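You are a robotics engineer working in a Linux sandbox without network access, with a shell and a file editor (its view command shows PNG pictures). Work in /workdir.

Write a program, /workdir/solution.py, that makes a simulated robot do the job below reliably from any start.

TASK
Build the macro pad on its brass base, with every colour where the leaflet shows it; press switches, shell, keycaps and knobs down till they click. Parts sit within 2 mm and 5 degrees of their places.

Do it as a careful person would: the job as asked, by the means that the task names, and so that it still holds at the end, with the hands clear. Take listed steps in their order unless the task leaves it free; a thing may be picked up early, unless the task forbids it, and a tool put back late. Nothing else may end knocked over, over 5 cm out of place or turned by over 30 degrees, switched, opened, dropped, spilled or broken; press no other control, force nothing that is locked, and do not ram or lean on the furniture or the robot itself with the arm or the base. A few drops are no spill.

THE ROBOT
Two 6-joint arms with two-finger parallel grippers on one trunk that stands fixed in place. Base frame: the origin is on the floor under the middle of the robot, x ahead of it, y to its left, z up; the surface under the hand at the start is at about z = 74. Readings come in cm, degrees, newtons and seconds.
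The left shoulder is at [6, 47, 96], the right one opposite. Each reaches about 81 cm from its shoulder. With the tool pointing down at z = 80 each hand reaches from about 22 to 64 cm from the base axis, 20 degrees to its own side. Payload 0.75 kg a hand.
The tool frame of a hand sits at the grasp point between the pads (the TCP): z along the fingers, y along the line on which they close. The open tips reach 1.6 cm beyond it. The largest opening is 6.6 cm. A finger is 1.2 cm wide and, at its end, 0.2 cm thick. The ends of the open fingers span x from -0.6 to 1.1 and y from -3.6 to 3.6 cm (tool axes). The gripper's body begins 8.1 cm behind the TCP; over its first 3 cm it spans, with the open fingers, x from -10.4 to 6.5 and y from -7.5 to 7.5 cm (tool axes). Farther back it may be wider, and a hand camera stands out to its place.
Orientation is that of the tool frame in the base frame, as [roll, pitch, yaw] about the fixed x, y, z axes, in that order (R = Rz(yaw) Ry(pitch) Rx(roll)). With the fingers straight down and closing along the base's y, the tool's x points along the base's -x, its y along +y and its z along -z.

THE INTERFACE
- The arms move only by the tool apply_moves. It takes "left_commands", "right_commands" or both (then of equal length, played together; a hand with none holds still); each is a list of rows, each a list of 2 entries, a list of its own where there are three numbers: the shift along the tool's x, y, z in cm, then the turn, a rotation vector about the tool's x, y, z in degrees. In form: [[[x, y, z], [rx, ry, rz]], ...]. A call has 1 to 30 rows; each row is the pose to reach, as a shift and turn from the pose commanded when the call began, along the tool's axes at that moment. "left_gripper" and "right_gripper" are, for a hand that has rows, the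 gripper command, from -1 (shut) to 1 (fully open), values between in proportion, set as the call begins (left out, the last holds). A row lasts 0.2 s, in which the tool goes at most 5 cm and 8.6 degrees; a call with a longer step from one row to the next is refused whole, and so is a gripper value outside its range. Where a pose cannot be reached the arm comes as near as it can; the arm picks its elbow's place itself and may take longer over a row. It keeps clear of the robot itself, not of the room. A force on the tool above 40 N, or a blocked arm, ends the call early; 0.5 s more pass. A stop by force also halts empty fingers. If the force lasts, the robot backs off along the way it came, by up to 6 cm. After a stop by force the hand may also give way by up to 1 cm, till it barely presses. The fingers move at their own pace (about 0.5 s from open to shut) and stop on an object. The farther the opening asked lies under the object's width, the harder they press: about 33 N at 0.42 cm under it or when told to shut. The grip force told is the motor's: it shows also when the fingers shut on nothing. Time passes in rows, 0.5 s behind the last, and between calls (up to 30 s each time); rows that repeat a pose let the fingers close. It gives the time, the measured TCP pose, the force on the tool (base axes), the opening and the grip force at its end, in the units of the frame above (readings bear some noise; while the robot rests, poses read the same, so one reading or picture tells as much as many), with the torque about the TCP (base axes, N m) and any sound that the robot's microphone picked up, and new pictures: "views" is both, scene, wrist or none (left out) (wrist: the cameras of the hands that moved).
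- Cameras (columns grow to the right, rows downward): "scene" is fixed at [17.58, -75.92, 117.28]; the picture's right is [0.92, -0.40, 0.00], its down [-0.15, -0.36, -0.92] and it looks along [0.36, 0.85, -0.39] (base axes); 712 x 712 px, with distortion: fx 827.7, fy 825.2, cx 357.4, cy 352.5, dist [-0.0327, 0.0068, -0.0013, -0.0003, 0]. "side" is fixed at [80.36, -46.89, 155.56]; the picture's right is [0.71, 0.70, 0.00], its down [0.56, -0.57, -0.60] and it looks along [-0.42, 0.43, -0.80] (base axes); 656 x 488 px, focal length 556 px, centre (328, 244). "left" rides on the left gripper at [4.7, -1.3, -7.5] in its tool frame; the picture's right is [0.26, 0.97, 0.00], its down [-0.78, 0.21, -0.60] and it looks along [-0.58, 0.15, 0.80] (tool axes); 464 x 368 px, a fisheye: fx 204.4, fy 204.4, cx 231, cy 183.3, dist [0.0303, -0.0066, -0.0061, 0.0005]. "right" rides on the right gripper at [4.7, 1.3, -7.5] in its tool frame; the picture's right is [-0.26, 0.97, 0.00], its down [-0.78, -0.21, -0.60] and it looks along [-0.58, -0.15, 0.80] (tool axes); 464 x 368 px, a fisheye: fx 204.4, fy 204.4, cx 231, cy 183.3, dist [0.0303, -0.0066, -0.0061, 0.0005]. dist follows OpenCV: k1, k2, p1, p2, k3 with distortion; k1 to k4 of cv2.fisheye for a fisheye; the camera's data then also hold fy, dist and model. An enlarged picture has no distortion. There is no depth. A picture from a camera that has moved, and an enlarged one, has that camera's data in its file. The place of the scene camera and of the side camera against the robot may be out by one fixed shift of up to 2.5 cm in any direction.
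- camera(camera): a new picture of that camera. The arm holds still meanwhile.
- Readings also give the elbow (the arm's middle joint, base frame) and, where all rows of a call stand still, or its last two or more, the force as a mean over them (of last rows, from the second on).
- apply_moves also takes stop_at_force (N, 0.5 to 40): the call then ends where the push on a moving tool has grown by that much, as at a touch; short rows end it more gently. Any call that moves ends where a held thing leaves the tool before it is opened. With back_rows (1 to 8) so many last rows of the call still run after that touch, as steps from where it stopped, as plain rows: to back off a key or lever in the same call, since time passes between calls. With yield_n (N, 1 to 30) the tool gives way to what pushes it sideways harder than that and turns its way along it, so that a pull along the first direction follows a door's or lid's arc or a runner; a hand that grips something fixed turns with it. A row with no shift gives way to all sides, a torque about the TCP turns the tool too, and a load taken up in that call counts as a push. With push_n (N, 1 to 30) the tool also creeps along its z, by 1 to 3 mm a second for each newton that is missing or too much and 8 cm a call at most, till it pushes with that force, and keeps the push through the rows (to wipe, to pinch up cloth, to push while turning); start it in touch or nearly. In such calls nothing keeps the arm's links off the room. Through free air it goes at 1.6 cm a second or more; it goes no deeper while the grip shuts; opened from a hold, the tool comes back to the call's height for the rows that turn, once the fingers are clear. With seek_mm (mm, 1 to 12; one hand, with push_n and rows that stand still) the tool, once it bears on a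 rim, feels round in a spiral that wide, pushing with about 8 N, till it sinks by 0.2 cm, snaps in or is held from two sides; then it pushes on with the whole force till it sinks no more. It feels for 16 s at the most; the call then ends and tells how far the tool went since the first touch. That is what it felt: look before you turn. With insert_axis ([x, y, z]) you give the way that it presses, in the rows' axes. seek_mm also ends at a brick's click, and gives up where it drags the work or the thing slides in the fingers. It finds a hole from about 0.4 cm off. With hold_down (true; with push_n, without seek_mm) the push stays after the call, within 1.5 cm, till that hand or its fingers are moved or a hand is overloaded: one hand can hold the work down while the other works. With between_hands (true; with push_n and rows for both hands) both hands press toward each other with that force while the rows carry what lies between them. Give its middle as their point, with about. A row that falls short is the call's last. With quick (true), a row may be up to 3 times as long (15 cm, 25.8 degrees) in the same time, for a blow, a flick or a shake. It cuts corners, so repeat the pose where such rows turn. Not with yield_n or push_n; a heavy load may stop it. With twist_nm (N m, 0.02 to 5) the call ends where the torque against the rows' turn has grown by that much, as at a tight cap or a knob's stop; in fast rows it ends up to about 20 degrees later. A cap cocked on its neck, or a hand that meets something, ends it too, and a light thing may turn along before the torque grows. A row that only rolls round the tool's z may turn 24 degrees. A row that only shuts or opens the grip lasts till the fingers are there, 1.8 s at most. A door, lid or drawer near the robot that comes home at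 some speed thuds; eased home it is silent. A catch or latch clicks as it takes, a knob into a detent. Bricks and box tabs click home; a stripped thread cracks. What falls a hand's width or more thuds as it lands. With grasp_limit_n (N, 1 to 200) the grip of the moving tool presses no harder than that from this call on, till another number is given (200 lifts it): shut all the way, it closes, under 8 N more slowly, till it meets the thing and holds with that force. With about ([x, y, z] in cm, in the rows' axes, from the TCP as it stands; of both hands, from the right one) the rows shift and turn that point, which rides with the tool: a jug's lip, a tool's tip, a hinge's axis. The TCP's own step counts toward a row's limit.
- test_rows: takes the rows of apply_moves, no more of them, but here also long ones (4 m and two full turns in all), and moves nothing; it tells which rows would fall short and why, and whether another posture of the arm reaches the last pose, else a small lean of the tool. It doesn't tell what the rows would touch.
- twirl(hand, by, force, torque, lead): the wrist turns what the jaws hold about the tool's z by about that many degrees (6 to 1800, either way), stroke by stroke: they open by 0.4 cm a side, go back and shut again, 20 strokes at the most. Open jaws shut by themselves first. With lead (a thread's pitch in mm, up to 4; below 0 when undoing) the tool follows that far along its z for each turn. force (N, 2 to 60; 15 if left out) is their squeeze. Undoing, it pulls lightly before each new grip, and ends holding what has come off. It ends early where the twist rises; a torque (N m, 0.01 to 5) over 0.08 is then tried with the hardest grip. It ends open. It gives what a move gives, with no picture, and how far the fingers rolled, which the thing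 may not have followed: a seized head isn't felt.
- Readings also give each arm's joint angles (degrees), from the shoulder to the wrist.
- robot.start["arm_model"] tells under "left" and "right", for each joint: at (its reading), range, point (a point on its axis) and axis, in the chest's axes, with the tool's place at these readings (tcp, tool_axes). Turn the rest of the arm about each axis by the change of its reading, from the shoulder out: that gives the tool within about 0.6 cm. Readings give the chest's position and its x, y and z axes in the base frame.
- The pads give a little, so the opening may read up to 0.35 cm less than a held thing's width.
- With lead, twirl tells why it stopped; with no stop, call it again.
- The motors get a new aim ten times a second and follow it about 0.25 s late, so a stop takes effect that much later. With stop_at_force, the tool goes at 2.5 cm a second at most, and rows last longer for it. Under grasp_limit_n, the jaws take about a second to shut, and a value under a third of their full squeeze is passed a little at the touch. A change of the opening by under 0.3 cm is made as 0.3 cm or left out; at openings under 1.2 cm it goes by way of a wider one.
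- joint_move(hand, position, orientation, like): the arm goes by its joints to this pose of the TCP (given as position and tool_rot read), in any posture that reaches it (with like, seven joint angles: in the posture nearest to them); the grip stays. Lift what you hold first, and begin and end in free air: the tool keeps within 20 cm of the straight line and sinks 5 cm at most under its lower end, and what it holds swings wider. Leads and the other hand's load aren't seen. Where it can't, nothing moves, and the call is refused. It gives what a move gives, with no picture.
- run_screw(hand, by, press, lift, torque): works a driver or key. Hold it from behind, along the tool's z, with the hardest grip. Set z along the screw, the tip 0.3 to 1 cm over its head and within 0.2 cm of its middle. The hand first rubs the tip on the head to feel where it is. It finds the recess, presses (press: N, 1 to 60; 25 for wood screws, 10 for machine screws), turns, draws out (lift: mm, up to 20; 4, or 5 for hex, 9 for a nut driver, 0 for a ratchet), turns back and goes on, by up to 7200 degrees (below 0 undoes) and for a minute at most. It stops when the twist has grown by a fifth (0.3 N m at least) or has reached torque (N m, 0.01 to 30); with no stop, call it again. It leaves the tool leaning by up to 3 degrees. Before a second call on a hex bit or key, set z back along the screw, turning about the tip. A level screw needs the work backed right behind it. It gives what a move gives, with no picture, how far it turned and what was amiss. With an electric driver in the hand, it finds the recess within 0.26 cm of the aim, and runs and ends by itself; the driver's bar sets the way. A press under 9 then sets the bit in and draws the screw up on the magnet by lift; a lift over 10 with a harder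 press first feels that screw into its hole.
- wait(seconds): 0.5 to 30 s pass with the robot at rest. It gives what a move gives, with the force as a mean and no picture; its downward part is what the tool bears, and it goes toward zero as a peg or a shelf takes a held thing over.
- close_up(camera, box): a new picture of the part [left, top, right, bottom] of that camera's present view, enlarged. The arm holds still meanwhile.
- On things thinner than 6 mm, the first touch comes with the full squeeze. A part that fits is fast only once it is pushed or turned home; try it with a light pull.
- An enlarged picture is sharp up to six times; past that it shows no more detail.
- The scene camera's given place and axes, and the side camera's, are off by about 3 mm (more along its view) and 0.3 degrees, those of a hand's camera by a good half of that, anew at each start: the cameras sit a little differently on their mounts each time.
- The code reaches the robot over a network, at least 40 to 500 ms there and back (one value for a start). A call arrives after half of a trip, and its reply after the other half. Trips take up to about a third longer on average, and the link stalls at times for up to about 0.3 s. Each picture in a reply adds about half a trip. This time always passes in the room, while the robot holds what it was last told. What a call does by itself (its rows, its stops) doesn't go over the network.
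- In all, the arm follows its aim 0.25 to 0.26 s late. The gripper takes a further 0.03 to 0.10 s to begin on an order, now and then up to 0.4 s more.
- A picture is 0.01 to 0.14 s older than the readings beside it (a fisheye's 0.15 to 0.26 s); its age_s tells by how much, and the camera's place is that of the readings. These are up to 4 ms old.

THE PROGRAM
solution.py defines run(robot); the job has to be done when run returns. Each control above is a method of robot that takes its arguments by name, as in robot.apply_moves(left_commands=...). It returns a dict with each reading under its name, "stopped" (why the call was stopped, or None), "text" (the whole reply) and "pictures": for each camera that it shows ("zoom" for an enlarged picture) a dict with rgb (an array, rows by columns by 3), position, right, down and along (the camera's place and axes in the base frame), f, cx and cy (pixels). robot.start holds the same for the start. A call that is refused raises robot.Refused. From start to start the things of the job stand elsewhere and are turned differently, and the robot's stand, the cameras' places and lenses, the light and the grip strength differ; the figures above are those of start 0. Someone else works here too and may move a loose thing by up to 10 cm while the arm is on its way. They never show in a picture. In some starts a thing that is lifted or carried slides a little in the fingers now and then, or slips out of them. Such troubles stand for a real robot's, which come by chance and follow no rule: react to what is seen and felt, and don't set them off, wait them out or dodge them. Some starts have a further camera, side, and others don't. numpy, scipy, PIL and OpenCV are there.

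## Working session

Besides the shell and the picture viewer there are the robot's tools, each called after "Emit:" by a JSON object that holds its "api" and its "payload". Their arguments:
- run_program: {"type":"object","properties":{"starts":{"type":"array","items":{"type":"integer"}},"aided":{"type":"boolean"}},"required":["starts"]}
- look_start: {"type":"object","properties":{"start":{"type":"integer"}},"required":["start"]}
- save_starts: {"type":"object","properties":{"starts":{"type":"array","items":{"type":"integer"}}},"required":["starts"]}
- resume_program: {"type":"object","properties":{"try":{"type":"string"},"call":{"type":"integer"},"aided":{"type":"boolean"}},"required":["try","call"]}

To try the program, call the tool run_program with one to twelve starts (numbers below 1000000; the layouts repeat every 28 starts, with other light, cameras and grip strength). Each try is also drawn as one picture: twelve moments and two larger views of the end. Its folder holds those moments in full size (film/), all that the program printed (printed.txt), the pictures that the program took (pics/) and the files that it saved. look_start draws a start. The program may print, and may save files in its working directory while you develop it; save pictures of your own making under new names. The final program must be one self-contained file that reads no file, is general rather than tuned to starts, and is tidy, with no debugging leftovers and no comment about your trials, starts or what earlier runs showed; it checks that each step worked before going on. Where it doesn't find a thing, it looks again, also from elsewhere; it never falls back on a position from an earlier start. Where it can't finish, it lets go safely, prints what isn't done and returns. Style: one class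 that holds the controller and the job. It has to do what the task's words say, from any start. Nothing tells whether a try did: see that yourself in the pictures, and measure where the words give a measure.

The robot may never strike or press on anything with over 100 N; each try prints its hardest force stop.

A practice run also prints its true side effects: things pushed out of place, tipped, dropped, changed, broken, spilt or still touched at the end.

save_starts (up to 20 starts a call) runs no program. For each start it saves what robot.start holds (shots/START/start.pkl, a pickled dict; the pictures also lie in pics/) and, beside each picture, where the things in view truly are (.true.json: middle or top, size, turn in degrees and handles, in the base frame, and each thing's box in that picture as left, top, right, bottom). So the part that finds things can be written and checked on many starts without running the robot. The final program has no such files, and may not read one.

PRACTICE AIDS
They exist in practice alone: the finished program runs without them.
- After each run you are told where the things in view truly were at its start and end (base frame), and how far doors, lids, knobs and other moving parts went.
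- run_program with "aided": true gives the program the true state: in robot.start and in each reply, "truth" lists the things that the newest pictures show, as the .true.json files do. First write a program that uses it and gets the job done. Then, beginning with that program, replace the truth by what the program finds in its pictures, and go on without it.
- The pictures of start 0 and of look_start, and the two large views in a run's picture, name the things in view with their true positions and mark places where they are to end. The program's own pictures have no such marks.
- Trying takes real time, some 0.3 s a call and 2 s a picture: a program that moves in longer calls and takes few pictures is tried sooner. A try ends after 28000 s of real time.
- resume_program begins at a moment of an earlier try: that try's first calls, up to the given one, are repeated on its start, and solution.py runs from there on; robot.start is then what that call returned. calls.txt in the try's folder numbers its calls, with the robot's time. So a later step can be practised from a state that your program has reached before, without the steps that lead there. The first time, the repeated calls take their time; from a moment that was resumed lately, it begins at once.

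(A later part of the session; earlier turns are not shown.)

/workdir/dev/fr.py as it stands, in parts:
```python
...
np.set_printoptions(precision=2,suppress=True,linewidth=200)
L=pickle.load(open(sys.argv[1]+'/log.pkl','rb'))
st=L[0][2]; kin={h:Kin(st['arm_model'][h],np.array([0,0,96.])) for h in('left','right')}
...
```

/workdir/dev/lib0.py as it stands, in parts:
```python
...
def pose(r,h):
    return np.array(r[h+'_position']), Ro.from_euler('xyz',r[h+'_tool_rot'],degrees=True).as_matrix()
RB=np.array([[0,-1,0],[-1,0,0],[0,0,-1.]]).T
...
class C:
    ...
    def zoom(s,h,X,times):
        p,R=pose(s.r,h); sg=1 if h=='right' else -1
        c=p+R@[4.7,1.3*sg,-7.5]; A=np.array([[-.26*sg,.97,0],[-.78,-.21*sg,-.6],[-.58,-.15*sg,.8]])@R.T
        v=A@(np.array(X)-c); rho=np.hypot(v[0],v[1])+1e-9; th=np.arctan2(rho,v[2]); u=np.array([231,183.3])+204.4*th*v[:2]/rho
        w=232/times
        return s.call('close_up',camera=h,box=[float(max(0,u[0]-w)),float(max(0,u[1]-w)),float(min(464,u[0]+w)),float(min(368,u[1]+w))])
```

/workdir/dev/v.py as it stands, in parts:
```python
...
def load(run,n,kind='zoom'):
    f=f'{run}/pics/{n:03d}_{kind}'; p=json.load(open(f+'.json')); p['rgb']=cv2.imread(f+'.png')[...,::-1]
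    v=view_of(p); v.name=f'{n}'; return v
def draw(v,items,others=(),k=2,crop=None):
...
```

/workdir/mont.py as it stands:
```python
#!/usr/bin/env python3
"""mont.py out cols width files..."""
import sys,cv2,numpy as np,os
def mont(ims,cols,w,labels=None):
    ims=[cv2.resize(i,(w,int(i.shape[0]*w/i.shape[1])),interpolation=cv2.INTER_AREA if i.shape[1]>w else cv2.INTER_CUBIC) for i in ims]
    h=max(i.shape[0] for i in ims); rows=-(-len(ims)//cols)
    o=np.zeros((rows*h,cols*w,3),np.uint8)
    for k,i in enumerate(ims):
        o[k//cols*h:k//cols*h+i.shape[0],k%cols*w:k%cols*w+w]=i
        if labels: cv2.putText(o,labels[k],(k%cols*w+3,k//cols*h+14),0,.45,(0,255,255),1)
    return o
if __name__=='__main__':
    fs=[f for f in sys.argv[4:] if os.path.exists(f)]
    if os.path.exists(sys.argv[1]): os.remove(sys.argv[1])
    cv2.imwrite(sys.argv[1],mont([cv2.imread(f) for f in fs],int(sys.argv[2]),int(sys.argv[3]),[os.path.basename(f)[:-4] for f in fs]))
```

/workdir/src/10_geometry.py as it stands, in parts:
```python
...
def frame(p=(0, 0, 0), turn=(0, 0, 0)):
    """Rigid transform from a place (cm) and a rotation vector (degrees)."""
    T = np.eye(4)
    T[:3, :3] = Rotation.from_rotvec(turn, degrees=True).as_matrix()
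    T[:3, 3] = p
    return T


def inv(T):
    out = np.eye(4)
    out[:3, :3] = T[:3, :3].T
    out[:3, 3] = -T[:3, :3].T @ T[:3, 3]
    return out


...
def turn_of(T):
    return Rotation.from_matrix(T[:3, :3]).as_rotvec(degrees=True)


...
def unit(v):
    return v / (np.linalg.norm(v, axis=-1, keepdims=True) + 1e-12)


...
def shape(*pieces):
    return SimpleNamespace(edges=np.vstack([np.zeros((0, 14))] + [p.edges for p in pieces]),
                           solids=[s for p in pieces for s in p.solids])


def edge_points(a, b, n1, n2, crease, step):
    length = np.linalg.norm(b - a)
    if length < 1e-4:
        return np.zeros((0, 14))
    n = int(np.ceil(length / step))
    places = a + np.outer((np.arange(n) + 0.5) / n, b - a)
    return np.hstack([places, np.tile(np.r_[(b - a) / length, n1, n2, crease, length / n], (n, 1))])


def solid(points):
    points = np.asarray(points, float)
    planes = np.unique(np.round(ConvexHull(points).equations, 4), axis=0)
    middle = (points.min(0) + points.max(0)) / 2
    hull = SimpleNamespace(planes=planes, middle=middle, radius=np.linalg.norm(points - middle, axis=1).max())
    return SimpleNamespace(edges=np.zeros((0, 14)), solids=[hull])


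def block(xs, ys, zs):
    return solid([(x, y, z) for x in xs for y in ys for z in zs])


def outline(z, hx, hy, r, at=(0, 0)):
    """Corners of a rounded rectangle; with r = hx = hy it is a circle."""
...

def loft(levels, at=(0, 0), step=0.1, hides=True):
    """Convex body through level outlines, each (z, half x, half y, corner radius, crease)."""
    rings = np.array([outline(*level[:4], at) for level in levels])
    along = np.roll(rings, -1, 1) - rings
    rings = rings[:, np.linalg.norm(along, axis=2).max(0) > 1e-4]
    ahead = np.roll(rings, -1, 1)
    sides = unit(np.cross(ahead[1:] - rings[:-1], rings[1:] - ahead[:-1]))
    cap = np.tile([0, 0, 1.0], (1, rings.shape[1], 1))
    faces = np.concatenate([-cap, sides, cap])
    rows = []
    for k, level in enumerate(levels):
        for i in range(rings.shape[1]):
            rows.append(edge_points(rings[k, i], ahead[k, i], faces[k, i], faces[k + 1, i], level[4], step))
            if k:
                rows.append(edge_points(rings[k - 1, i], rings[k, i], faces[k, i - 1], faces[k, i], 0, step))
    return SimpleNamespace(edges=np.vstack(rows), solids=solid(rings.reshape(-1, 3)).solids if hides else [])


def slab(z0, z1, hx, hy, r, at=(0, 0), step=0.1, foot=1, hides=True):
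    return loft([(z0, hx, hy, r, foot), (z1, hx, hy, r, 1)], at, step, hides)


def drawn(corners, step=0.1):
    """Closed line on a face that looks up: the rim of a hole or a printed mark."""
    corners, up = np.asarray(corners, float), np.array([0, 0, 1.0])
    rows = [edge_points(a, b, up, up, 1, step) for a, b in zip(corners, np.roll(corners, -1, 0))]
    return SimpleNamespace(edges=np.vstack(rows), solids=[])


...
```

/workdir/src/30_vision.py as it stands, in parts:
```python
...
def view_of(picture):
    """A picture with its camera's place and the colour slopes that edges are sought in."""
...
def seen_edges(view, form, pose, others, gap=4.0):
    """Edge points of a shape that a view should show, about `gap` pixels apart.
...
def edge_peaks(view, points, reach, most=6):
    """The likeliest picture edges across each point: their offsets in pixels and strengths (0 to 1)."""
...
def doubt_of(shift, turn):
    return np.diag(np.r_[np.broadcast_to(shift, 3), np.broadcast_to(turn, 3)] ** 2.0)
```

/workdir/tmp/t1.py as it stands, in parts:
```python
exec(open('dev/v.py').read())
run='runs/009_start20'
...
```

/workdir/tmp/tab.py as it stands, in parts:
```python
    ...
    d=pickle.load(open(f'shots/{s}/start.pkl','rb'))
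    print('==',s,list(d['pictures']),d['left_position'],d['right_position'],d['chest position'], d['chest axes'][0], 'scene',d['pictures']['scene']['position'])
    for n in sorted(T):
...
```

View /workdir/tmp/a.png

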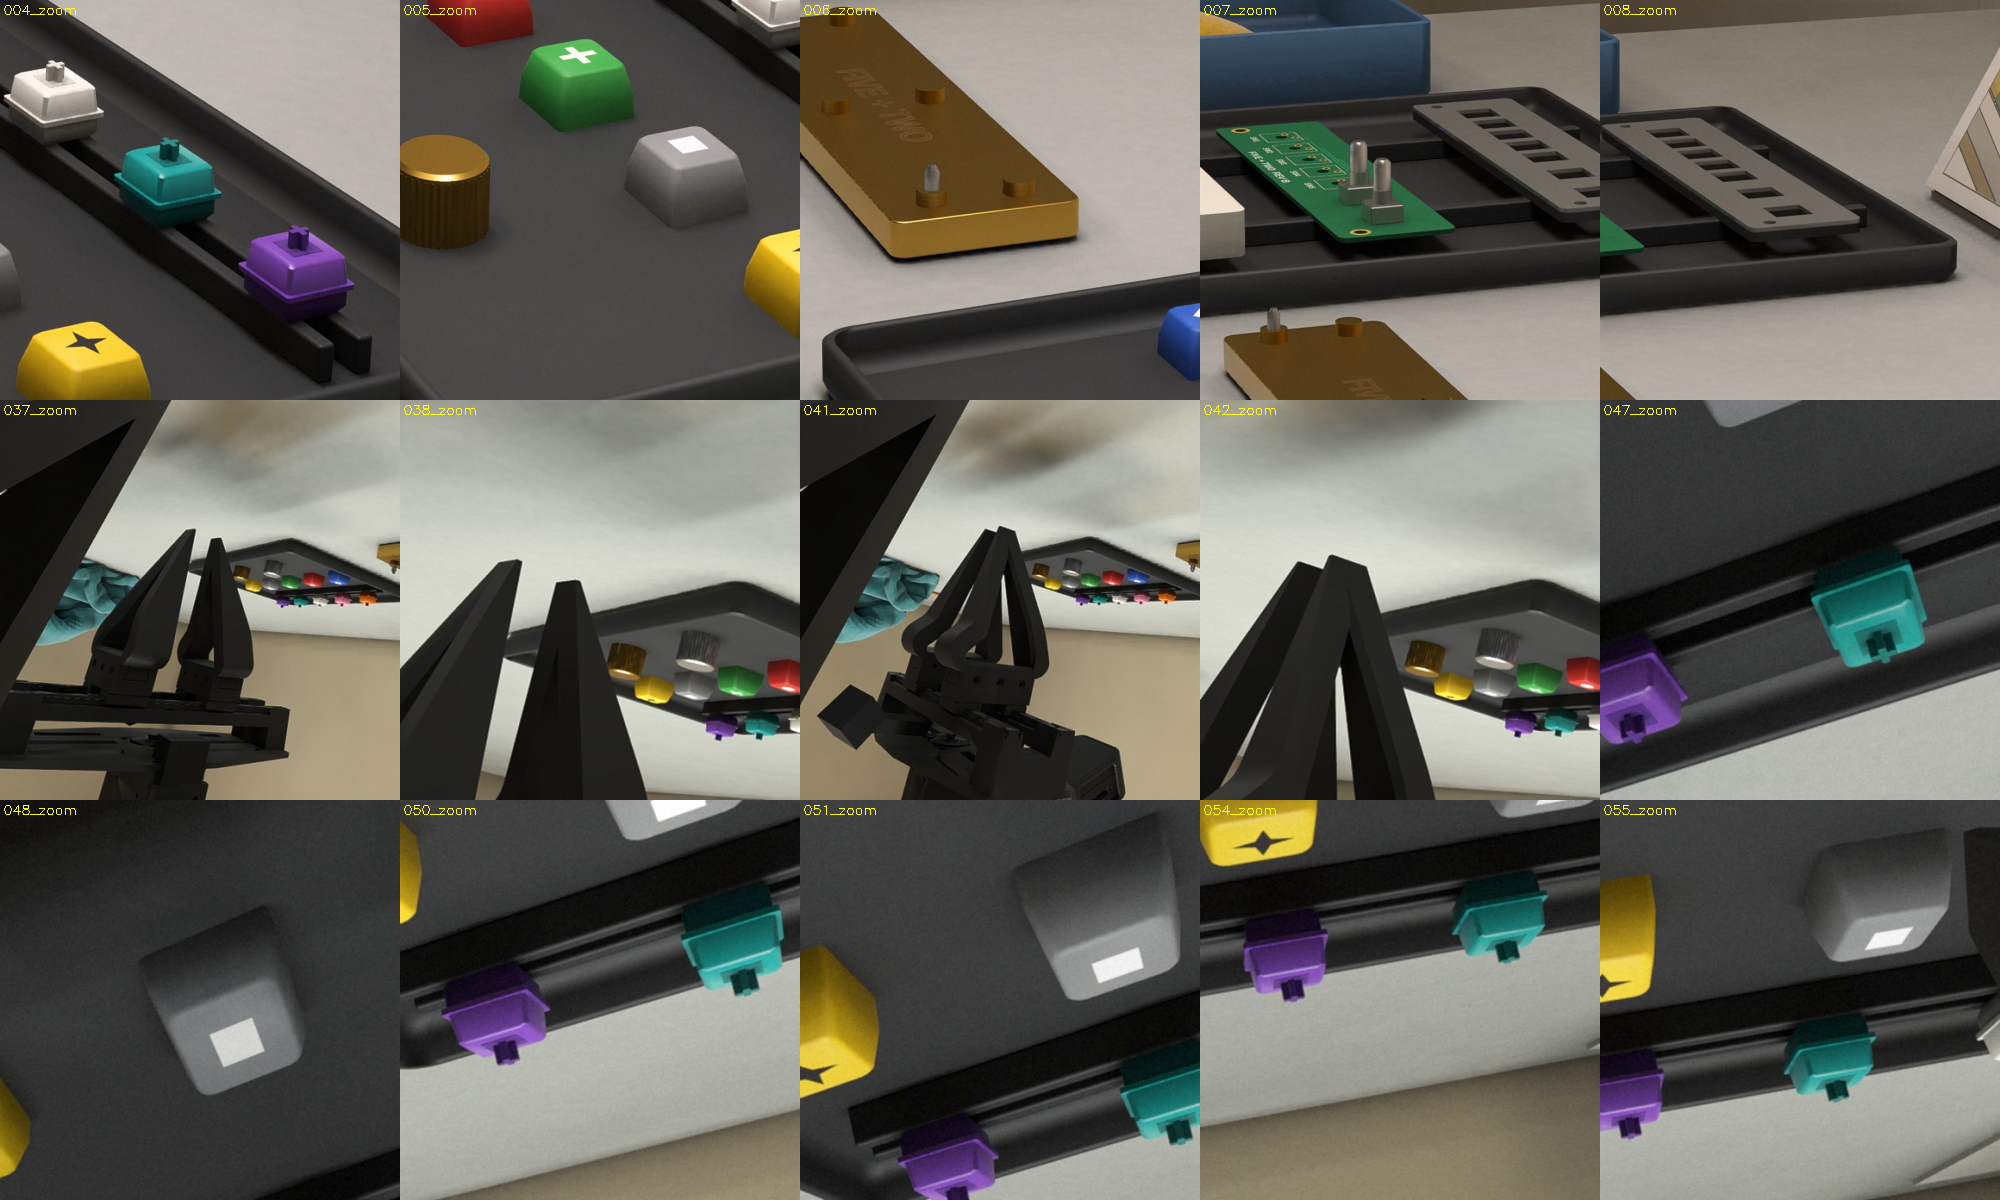

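```bash
cd /workdir; cat > tmp/t2.py <<'E'
exec(open('dev/v.py').read())
run='runs/010_start5'
out=[]
for n in (13,22,27,32):
    v=load(run,n); im=(255*(v.rgb[...,::-1]/255.)**.5).astype('u1'); im=cv2.resize(im,None,fx=1.5,fy=1.5,interpolation=cv2.INTER_CUBIC)
    for x in range(0,464,50):
        for y in range(0,464,50): cv2.circle(im,(int(x*1.5),int(y*1.5)),1,(0,0,255),-1)
        cv2.putText(im,str(x),(int(x*1.5),10),0,.35,(0,0,255));cv2.putText(im,str(x),(0,int(x*1.5)),0,.35,(0,0,255))
    print(v.f,v.c)
    out.append(im)
cv2.imwrite('tmp/a.png',mont(out,2,696))
E
python3 tmp/t2.py
```

```text
[449.2 449.2] [228.4 235.1]
[449.2 449.2] [228.4 235.1]
[449.2 449.2] [228.4 235.1]
[449.2 449.2] [228.4 235.1]
```

View /workdir/tmp/a.png

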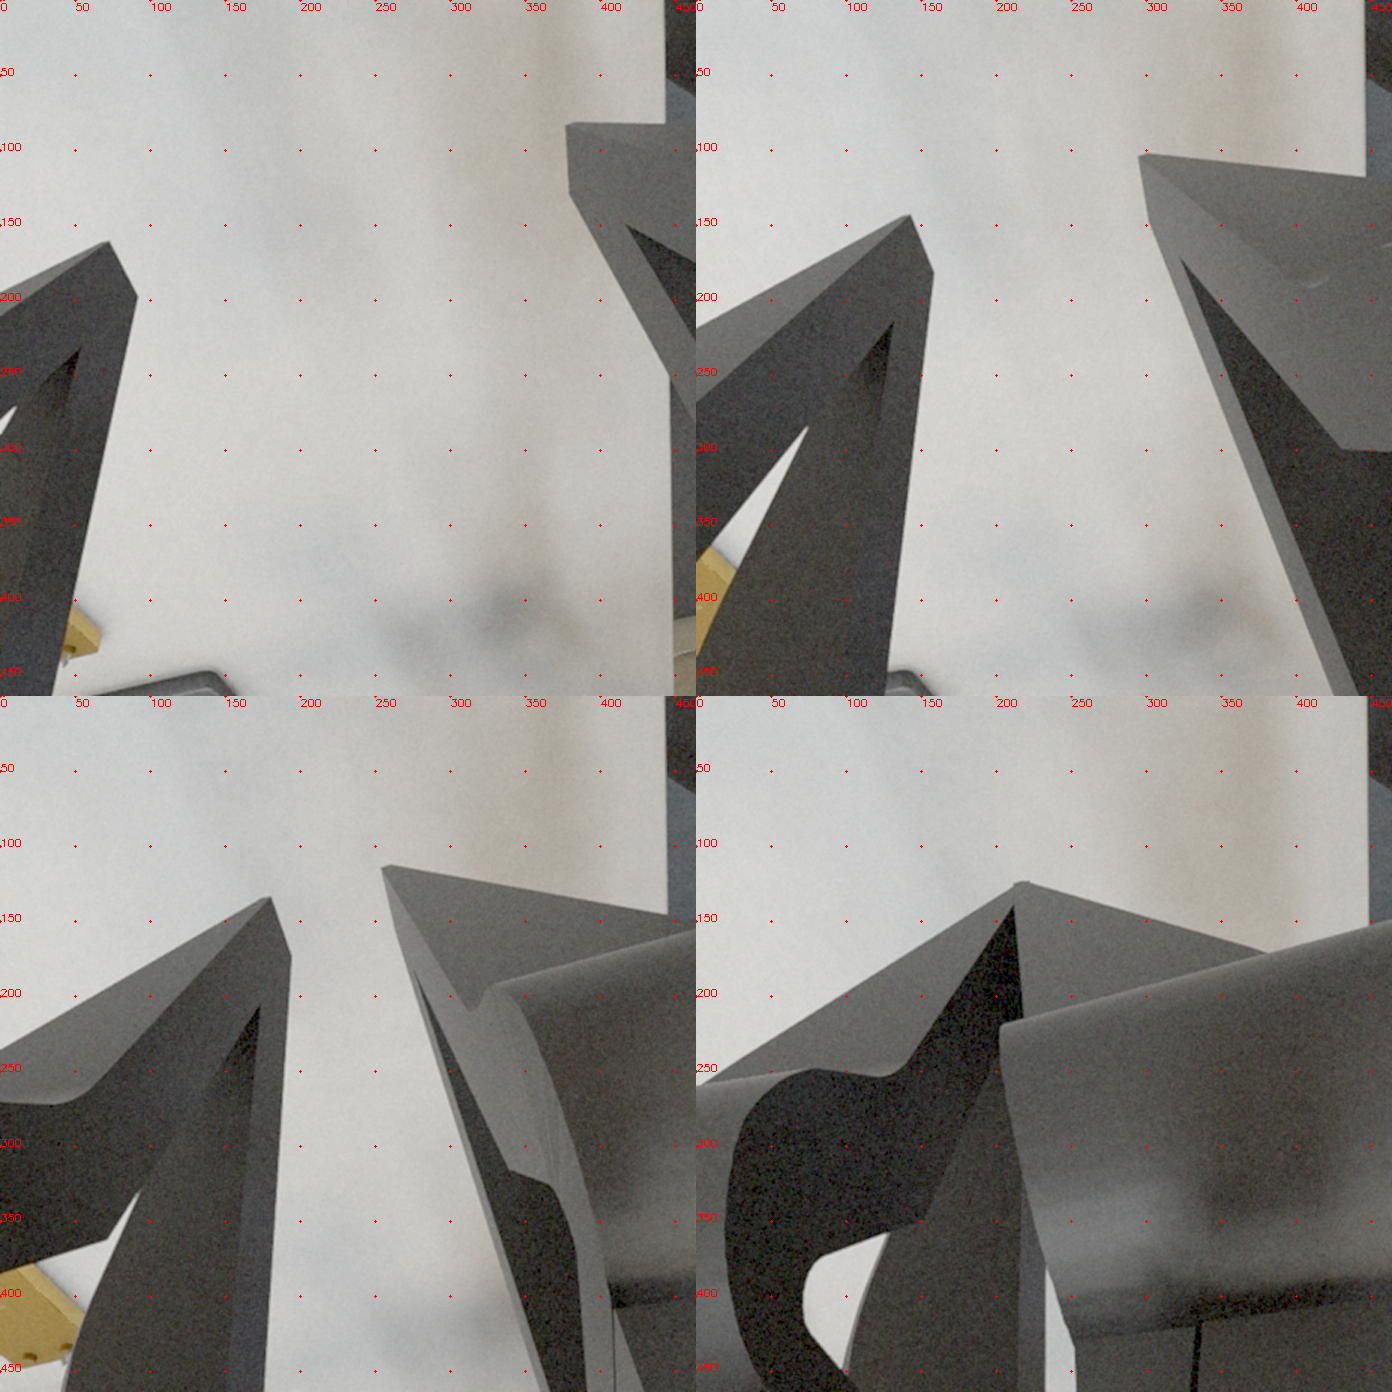

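```bash
cd /workdir; python3 - <<'E'
s=open('src/10_geometry.py').read()
a=s.index('def loft('); b=s.index('def slab(')
s=s[:a]+'''def body(rings, creases, sharp=0, step=0.1, hides=True):
    """Convex body through anticlockwise rings of corners, from the lowest ring to the highest."""
    rings = np.array(rings, float)
    rings = rings[:, np.linalg.norm(np.roll(rings, -1, 1) - rings, axis=2).max(0) > 1e-4]
    ahead = np.roll(rings, -1, 1)
    sides = unit(np.cross(ahead[1:] - rings[:-1], rings[1:] - ahead[:-1]))
    cap = np.tile([0, 0, 1.0], (1, rings.shape[1], 1))
    faces = np.concatenate([-cap, sides, cap])
    rows = []
    for k, crease in enumerate(creases):
        for i in range(rings.shape[1]):
            rows.append(edge_points(rings[k, i], ahead[k, i], faces[k, i], faces[k + 1, i], crease, step))
            if k:
                rows.append(edge_points(rings[k - 1, i], rings[k, i], faces[k, i - 1], faces[k, i], sharp, step))
    return SimpleNamespace(edges=np.vstack(rows), solids=solid(rings.reshape(-1, 3)).solids if hides else [])


def loft(levels, at=(0, 0), step=0.1, hides=True):
    """Convex body through level outlines, each (z, half x, half y, corner radius, crease)."""
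    return body([outline(*level[:4], at) for level in levels], [level[4] for level in levels], 0, step, hides)


'''+s[b:]
s=s.replace("n = int(np.ceil(length / step))","n = int(np.ceil(length / step - 0.013))\n    n = max(n, 1)").replace("    n = int(np.ceil(length / step - 0.013))\n    n = max(n, 1)","    n = max(1, int(np.ceil(length / step - 0.013)))")
open('src/10_geometry.py','w').write(s)
E
cat >> dev/v.py <<'E'
def bundle(make,th,sd,groups,iters=8,reach=5,show=True,blur0=2.5):
    """make(th dict, tag)->form ; groups: list of dict(views=[(view,tag,others)], pose, doubt)"""
    th=dict(th); keys=list(sd); th0=np.array([th[k] for k in keys]); n=len(keys)
    for g in groups: g.setdefault('guess',g['pose'])
    for it in range(iters):
        cache={}
        def forms(tag):
            if tag not in cache:
                f0=make(th,tag); D=[]
                for k in keys:
                    for eps in (2e-5,-2e-5):
                        f1=make({**th,k:th[k]+eps},tag)
                        if f1.edges.shape==f0.edges.shape: break
                    D.append((f1.edges[:,:3]-f0.edges[:,:3])/eps if f1.edges.shape==f0.edges.shape else 0*f0.edges[:,:3])
                cache[tag]=(f0,np.stack(D,-1))
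            return cache[tag]
        N=n+6*len(groups); H=np.zeros((N,N)); b=np.zeros(N); sc=[]
        w=1/np.array([sd[k] for k in keys])**2; H[:n,:n]=np.diag(w); b[:n]=w*(th0-[th[k] for k in keys])
        blur=max(.8,blur0*.75**it)
        for gi,g in enumerate(groups):
            sl=slice(n+6*gi,n+6*gi+6); B=np.linalg.inv(g['doubt']); back=inv(g['pose'])@g['guess']
            H[sl,sl]+=B; b[sl]+=B@np.r_[back[:3,3],turn_of(back)]; ss=[]
            for v,tag,others in g['views']:
                f0,D=forms(tag); s=seen_edges(v,f0,g['pose'],others,3.)
                if not len(s.rows): continue
                pl,st=edge_peaks(v,s,int(reach+2*blur),4); like=st*np.exp(-.5*(pl/blur)**2); sh=like/(like.sum(1,keepdims=True)+.15)
                aim=(sh*pl).sum(1)/(sh.sum(1)+1e-9); pull=sh.sum(1)*s.weight
                A=np.zeros((len(aim),N)); A[:,sl]=s.move; A[:,:n]=np.einsum('ni,nik->nk',s.move[:,:3],D[s.rows])
                H+=(A.T*pull)@A; b+=A.T@(pull*aim); ss.append(like.max(1))
            sc.append(np.concatenate(ss).mean() if ss else 0)
        d=np.linalg.solve(H,b)
        for i,k in enumerate(keys): th[k]+=d[i]
        for gi,g in enumerate(groups): g['pose']=g['pose']@frame(d[n+6*gi:n+6*gi+3],d[n+6*gi+3:n+6*gi+6])
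    S=np.sqrt(np.diag(np.linalg.inv(H)))
    if show: print({k:(round(float(th[k]),3),round(float(S[i]),3)) for i,k in enumerate(keys)}); print('scores',np.array(sc))
    return th
def logof(run):
    L=pickle.load(open(run+'/log.pkl','rb')); files={}
    for f in sorted(glob.glob(run+'/pics/*.json')):
        if 'true' in f: continue
        kind=f.split('_')[-1][:-5]; files.setdefault(kind,[]).append(int(os.path.basename(f).split('_')[0]))
    return L,files
def zooms(run):
    L,files=logof(run); out={}; ids=iter(files['zoom']); r=L[0][2]
    for name,k,rr,cmd in L:
        if 'left_position' in rr: r=rr
        if name=='close_up': out[next(ids)]=(k['camera'],r)
    return out
def tool_of(r,h):
    T=np.eye(4); T[:3,:3]=Rotation.from_euler('xyz',r[h+'_tool_rot'],degrees=True).as_matrix(); T[:3,3]=r[h+'_position']; return T
E
cat > tmp/t3.py <<'E'
exec(open('dev/v.py').read())
run='runs/010_start5'; Z=zooms(run)
for n,(h,r) in Z.items():
    if h in('left','right') and n<20: T=inv(tool_of(r,h))@load(run,n).T; print(n,h,T[:3,3].round(3),turn_of(T),T[:3,:3].T.round(4).tolist())
v=load(run,13); T=inv(tool_of(Z[13][1],'right'))@v.T
def tri(obs):
    A=[];b=[]
    for (u,w),y in obs:
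        d=unit(T[:3,:3]@np.r_[(np.array([u,w])/1.5-v.c)/v.f,1]); M=np.eye(3)-np.outer(d,d); A.append(M); b.append(M@(T[:3,3]-[0,y,0]))
    return np.linalg.lstsq(np.vstack(A),np.hstack(b),rcond=None)[0]
print(tri([((109,241),-3.295),((214,215),-1.645),((271,201),-.795),((566,125),3.295),((442,157),1.645),((382,172),.795)]))
print(tri([((138,296),-3.295),((238,272),-1.645),((292,260),-.795),((570,194),3.295),((453,222),1.645)]))
print('notch',tri([((82,346),-3.295),((198,320),-1.645),((260,306),-.795),((625,223),3.295),((485,256),1.645),((415,274),.795)]))
print('bend',tri([((60,404),-.795),((190,380),0),((470,314),.795),((616,286),1.645)][:3]))
print('knuckle',tri([((494,292),.795),((304,330),0),((110,374),0)][:2]),tri([((510,474),.795),((645,448),1.645)]), tri([((555,492),.795),((348,540),0)]))
E
python3 tmp/t3.py
```

```text
10 left [ 4.73 -1.25 -7.56] [-31.09 -23.9   72.43] [[0.2564, 0.9666, -0.0003], [-0.7766, 0.2058, -0.5954], [-0.5754, 0.1529, 0.8034]]
13 right [ 4.77  1.27 -7.57] [-25.67 -33.46 100.83] [[-0.257, 0.9664, 0.0007], [-0.7751, -0.2057, -0.5975], [-0.5773, -0.1541, 0.8019]]
15 left [ 4.71 -1.24 -7.54] [-31.13 -23.87  72.51] [[0.2553, 0.9669, -0.0014], [-0.777, 0.2043, -0.5955], [-0.5754, 0.1531, 0.8034]]
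17 right [ 4.74  1.24 -7.55] [-25.78 -33.4  100.79] [[-0.2559, 0.9667, -0.0009], [-0.7749, -0.2057, -0.5977], [-0.578, -0.1523, 0.8017]]
[1.21 0.07 1.33]
[0.22 0.06 1.36]
notch [ 0.88  0.15 -0.92]
bend [ 3.46  0.52 -5.7 ]
knuckle [ 3.24  0.69 -5.24] [ 1.36  0.69 -4.52] [ 2.73  0.74 -5.91]
```

```bash
cd /workdir; cat > tmp/t4.py <<'E'
exec(open('dev/v.py').read())
run='runs/010_start5'; Z=zooms(run); L,files=logof(run)
def fingers(t,w):
    out=[]
    for s in (1,-1):
        rings=[]
        for z,x0,x1,y0,y1 in ((-3.5,t['bx0'],t['bx1'],t['by0'],t['by1']),(1.5,t['x0'],t['x1'],t['y0'],t['y0']+t['th'])):
            ya,yb=sorted([s*(w/2*t['k']+y0),s*(w/2*t['k']+y1)])
            rings.append([(x0,ya,z),(x1,ya,z),(x1,yb,z),(x0,yb,z)])
        out.append(body(rings,[0,1],1,.1))
        out.append(solid([(x,s*(w/2+y),z) for x,z in((1.0,-3.3),(2.4,-3.3),(3.55,-5.0),(3.6,-6.3),(2.6,-7.3),(1.0,-7.3)) for y in (.45,2.6)]))
        out.append(block((-2.5,2.6),(s*(w/2+.4),s*(w/2+2.6)),(-8,-3.3)))
    f=shape(*out); return f
th=dict(bx0=-1.3,bx1=2.5,by0=.35,by1=1.7,x0=.2,x1=1.2,y0=.06,th=.15,k=1.)
G=[]
for h in('left','right'):
    vs=[]
    for n,(hh,r) in Z.items():
        if hh==h and 9<n<33:
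            v=load(run,n); v.T=inv(tool_of(r,h))@v.T; vs.append((v,r[h+'_gripper_width'],[]))
    T=vs[0][0].T
    for v,_,_ in vs: v.T=T
    G.append(dict(views=vs[:4],pose=frame([0,0,-.15]),doubt=doubt_of(.3,.2)))
sd={k:.3 for k in th}; sd['k']=1e-4
th=bundle(fingers,th,sd,G,iters=16,blur0=20,reach=5)
for g in G: print(g['pose'][:3,3],turn_of(g['pose']))
cv2.imwrite('tmp/a.png',mont([draw(v,[(fingers(th,w),g['pose'])],k=1) for g in G for v,w,_ in g['views']],4,464))
E
python3 tmp/t4.py
```

```text
{'bx0': (-1.521, 0.123), 'bx1': (2.24, 0.123), 'by0': (0.502, 0.004), 'by1': (2.408, 0.015), 'x0': (0.287, 0.123), 'x1': (1.278, 0.123), 'y0': (0.007, 0.002), 'th': (0.188, 0.009), 'k': (1.0, 0.0)}
scores [0.75 0.72]
[-0.25 -0.22  0.06] [ 0.13 -0.16 -0.15]
[-0.07  0.04 -0.12] [ 0.1  -0.48  0.1 ]
```

View /workdir/tmp/a.png

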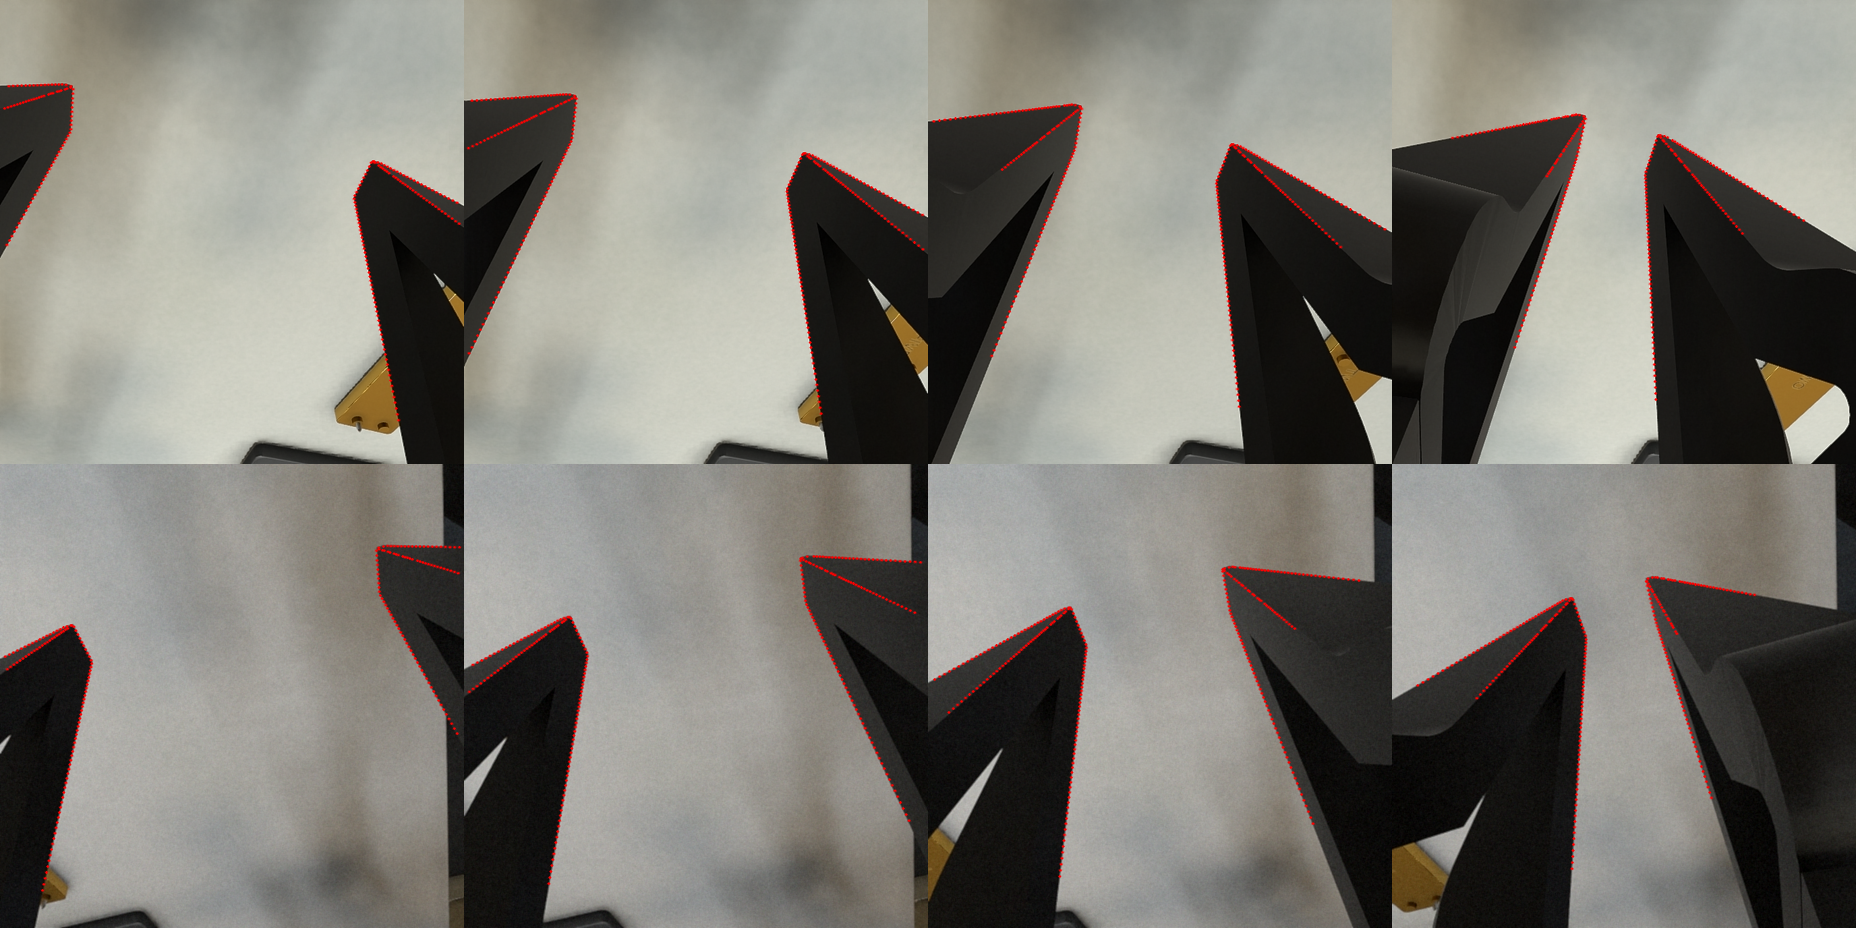

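```bash
cd /workdir; cat > src/20_parts.py <<'E'
# ---------------------------------------------------------------- the hand and the parts

def finger_shape(opening):
    """Both fingers in the tool frame: two wedges, and blocks for their knuckles."""
    pieces = []
    for side in (1, -1):
        rings = []
        for z, x0, x1, y0, y1 in ((-3.5, -1.68, 2.08, 0.5, 2.41), (1.5, 0.13, 1.12, 0.007, 0.195)):
            ya, yb = sorted([side * (opening / 2 + y0), side * (opening / 2 + y1)])
            rings.append([(x0, ya, z), (x1, ya, z), (x1, yb, z), (x0, yb, z)])
        pieces.append(body(rings, [0, 1], sharp=1))
        knuckle = ((0.8, -3.2), (2.2, -3.2), (3.45, -4.9), (3.5, -6.3), (2.5, -7.3), (0.8, -7.3))
        pieces.append(solid([(x, side * (opening / 2 + y), z) for x, z in knuckle for y in (0.48, 2.7)]))
        pieces.append(block((-3.0, 2.2), (side * (opening / 2 + 0.48), side * (opening / 2 + 2.7)), (-8, -3.4)))
    return shape(*pieces, block((-10.4, 2.0), (-7.5, 7.5), (-11, -7.9)))


E
cat > tmp/t5.py <<'E'
exec(open('dev/v.py').read())
out={'left':[],'right':[]}
for s in range(32):
    d=pickle.load(open(f'shots/{s}/start.pkl','rb'))
    for h in out:
        v=view_of(d['pictures'][h]); v.T=inv(tool_of(d,h))@v.T
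        r=fit([v],finger_shape(6.6),np.eye(4),doubt_of(.2,.2))
        out[h].append(np.r_[r.pose[:3,3],turn_of(r.pose),r.score,v.T[:3,3],turn_of(v.T)])
np.set_printoptions(precision=3)
for h in out:
    a=np.array(out[h]); print(h,'med',np.median(a,0),'\nsd',a.std(0))
E
python3 tmp/t5.py
cat > tmp/t6.py <<'E'
exec(open('dev/v.py').read())
R9='runs/009_start20'; R10='runs/010_start5'; R3='runs/003_start0'; R5='runs/005_start0'
ZZ={R9:zooms(R9),R10:zooms(R10)}
def grp(run,ns,pose,form,sh=.6):
    vs=[];
    for n in ns:
        v=load(run,n); o=[]; hand=False
        if run in ZZ and ZZ[run][n][0] in('left','right'):
            h,r=ZZ[run][n]; o=[(finger_shape(r[h+'_gripper_width']-.4),tool_of(r,h)@frame([.1,0,.2]))]; hand=True
        if run==R5: hand=True
        if vs: v.T=vs[0][0].T
        vs.append((v,0,o))
    D=doubt_of(sh,3 if hand else .5)
    best=max((fit([v for v,_,_ in vs],form,pose,D,vs[0][2],seed=k) for k in range(3)),key=lambda r:r.score)
    return dict(views=vs,pose=best.pose,doubt=D,guess=pose)
def P(x,y,z,yaw=-90): return frame([x,y,z],[0,0,yaw])
def show(make,th,G,cols=5,w=400,crop=15):
    f=make(th,0); cv2.imwrite('tmp/a.png',mont([draw(v,[(f,g['pose'])],o,k=2,crop=crop) for g in G for v,_,o in g['views']],cols,w))
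def cross(z,a,b): return drawn([(x,y,z) for x,y in((a,b),(b,b),(b,a),(-b,a),(-b,b),(-a,b),(-a,-b),(-b,-b),(-b,-a),(b,-a),(b,-b),(a,-b))],.05)
E
cat > tmp/t7.py <<'E'
exec(open('tmp/t6.py').read())
def sw(t,_):
    return shape(loft([(0,t['l0'],t['l0'],.05,1),(t['zl'],t['l1'],t['l1'],.05,0),(t['zf'],t['l1'],t['l1'],.05,0)],step=.05),
      slab(t['zf'],t['zf']+t['ft'],.78,.78,.04,step=.05),
      loft([(t['zf']+t['ft'],t['u0'],t['u0'],.08,0),(t['zu'],t['u1'],t['u1'],.08,1)],step=.05),
      slab(t['zu'],t['zs'],t['s'],t['s2'],.01,step=.05,foot=0),slab(t['zu'],t['zs'],t['s2'],t['s'],.01,step=.05,foot=0),drawn(outline(t['zu'],t['qx'],t['qy'],.01),.05))
th=dict(l0=.6,zl=.2,l1=.69,zf=.5,ft=.08,u0=.7,zu=1.14,u1=.56,zs=1.5,s=.2,s2=.06,qx=.35,qy=.28)
f=sw(th,0)
G=[grp(R10,[4],P(61.8,-26,75.2,-87),f),grp(R10,[4],P(62,-30.2,75.2,-87),f),grp(R10,[4],P(61.6,-21.8,75.2,-87),f),grp(R10,[47],P(61.8,-26,75.2,-87),f),grp(R10,[50],P(61.8,-26,75.2,-87),f),grp(R10,[50],P(62,-30.2,75.2,-87),f),grp(R10,[54],P(62,-30.2,75.2,-87),f),grp(R9,[82],P(56.5,-25.7,75.2),f),grp(R9,[101],P(56.5,-25.7,75.2),f),grp(R3,[6],P(55.8,-31.2,75.2),f)]
sd={k:.05 for k in th}; sd['zf']=.001
th=bundle(sw,th,sd,G,iters=12,blur0=4); show(sw,th,G)
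for g in G: print(g['pose'][:3,3]-g['guess'][:3,3],turn_of(g['pose']@inv(g['guess'])))
E
python3 tmp/t7.py
```

```text
left med [ -0.265  -0.035   0.071  -0.02   -0.12   -0.022   0.68    4.712  -1.247  -7.588 -31.165 -24.011  72.448] 
sd [0.151 0.11  0.182 0.059 0.047 0.063 0.035 0.013 0.016 0.014 0.047 0.071 0.052]
right med [ -0.214  -0.006  -0.031   0.091  -0.072  -0.059   0.742   4.705   1.249  -7.538 -25.663 -33.375 100.826] 
sd [0.174 0.101 0.191 0.061 0.052 0.087 0.032 0.032 0.036 0.02  0.063 0.074 0.048]
{'l0': (0.626, 0.003), 'zl': (0.095, 0.012), 'l1': (0.673, 0.002), 'zf': (0.501, 0.001), 'ft': (0.0, 0.001), 'u0': (0.688, 0.002), 'zu': (1.094, 0.003), 'u1': (0.634, 0.002), 'zs': (1.409, 0.004), 's': (0.192, 0.002), 's2': (0.068, 0.002), 'qx': (0.33, 0.002), 'qy': (0.385, 0.004)}
scores [0.21 0.12 0.14 0.17 0.2  0.13 0.15 0.57 0.41 0.52]
[-0.44 -1.24 -0.17] [-0.18 -4.19 -0.58]
[ 0.14  0.48 -0.7 ] [-2.08  0.53 -1.84]
[-0.78 -1.22  0.09] [ 0.59 -2.36 -0.59]
[ 0.47  0.57 -1.65] [-4.77 10.17  5.81]
[-0.71 -0.32 -0.43] [-2.97  0.01  0.41]
[-0.15 -0.31 -0.48] [1.56 1.46 1.12]
[-2.4   0.37  0.06] [4.35 9.63 2.06]
[-0.46 -0.11  0.5 ] [ 0.17  5.79 -2.61]
[-0.52 -0.33  0.36] [ 0.85  2.38 -2.73]
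[-0.67 -0.03  0.3 ] [-0.37  0.39  0.27]
```

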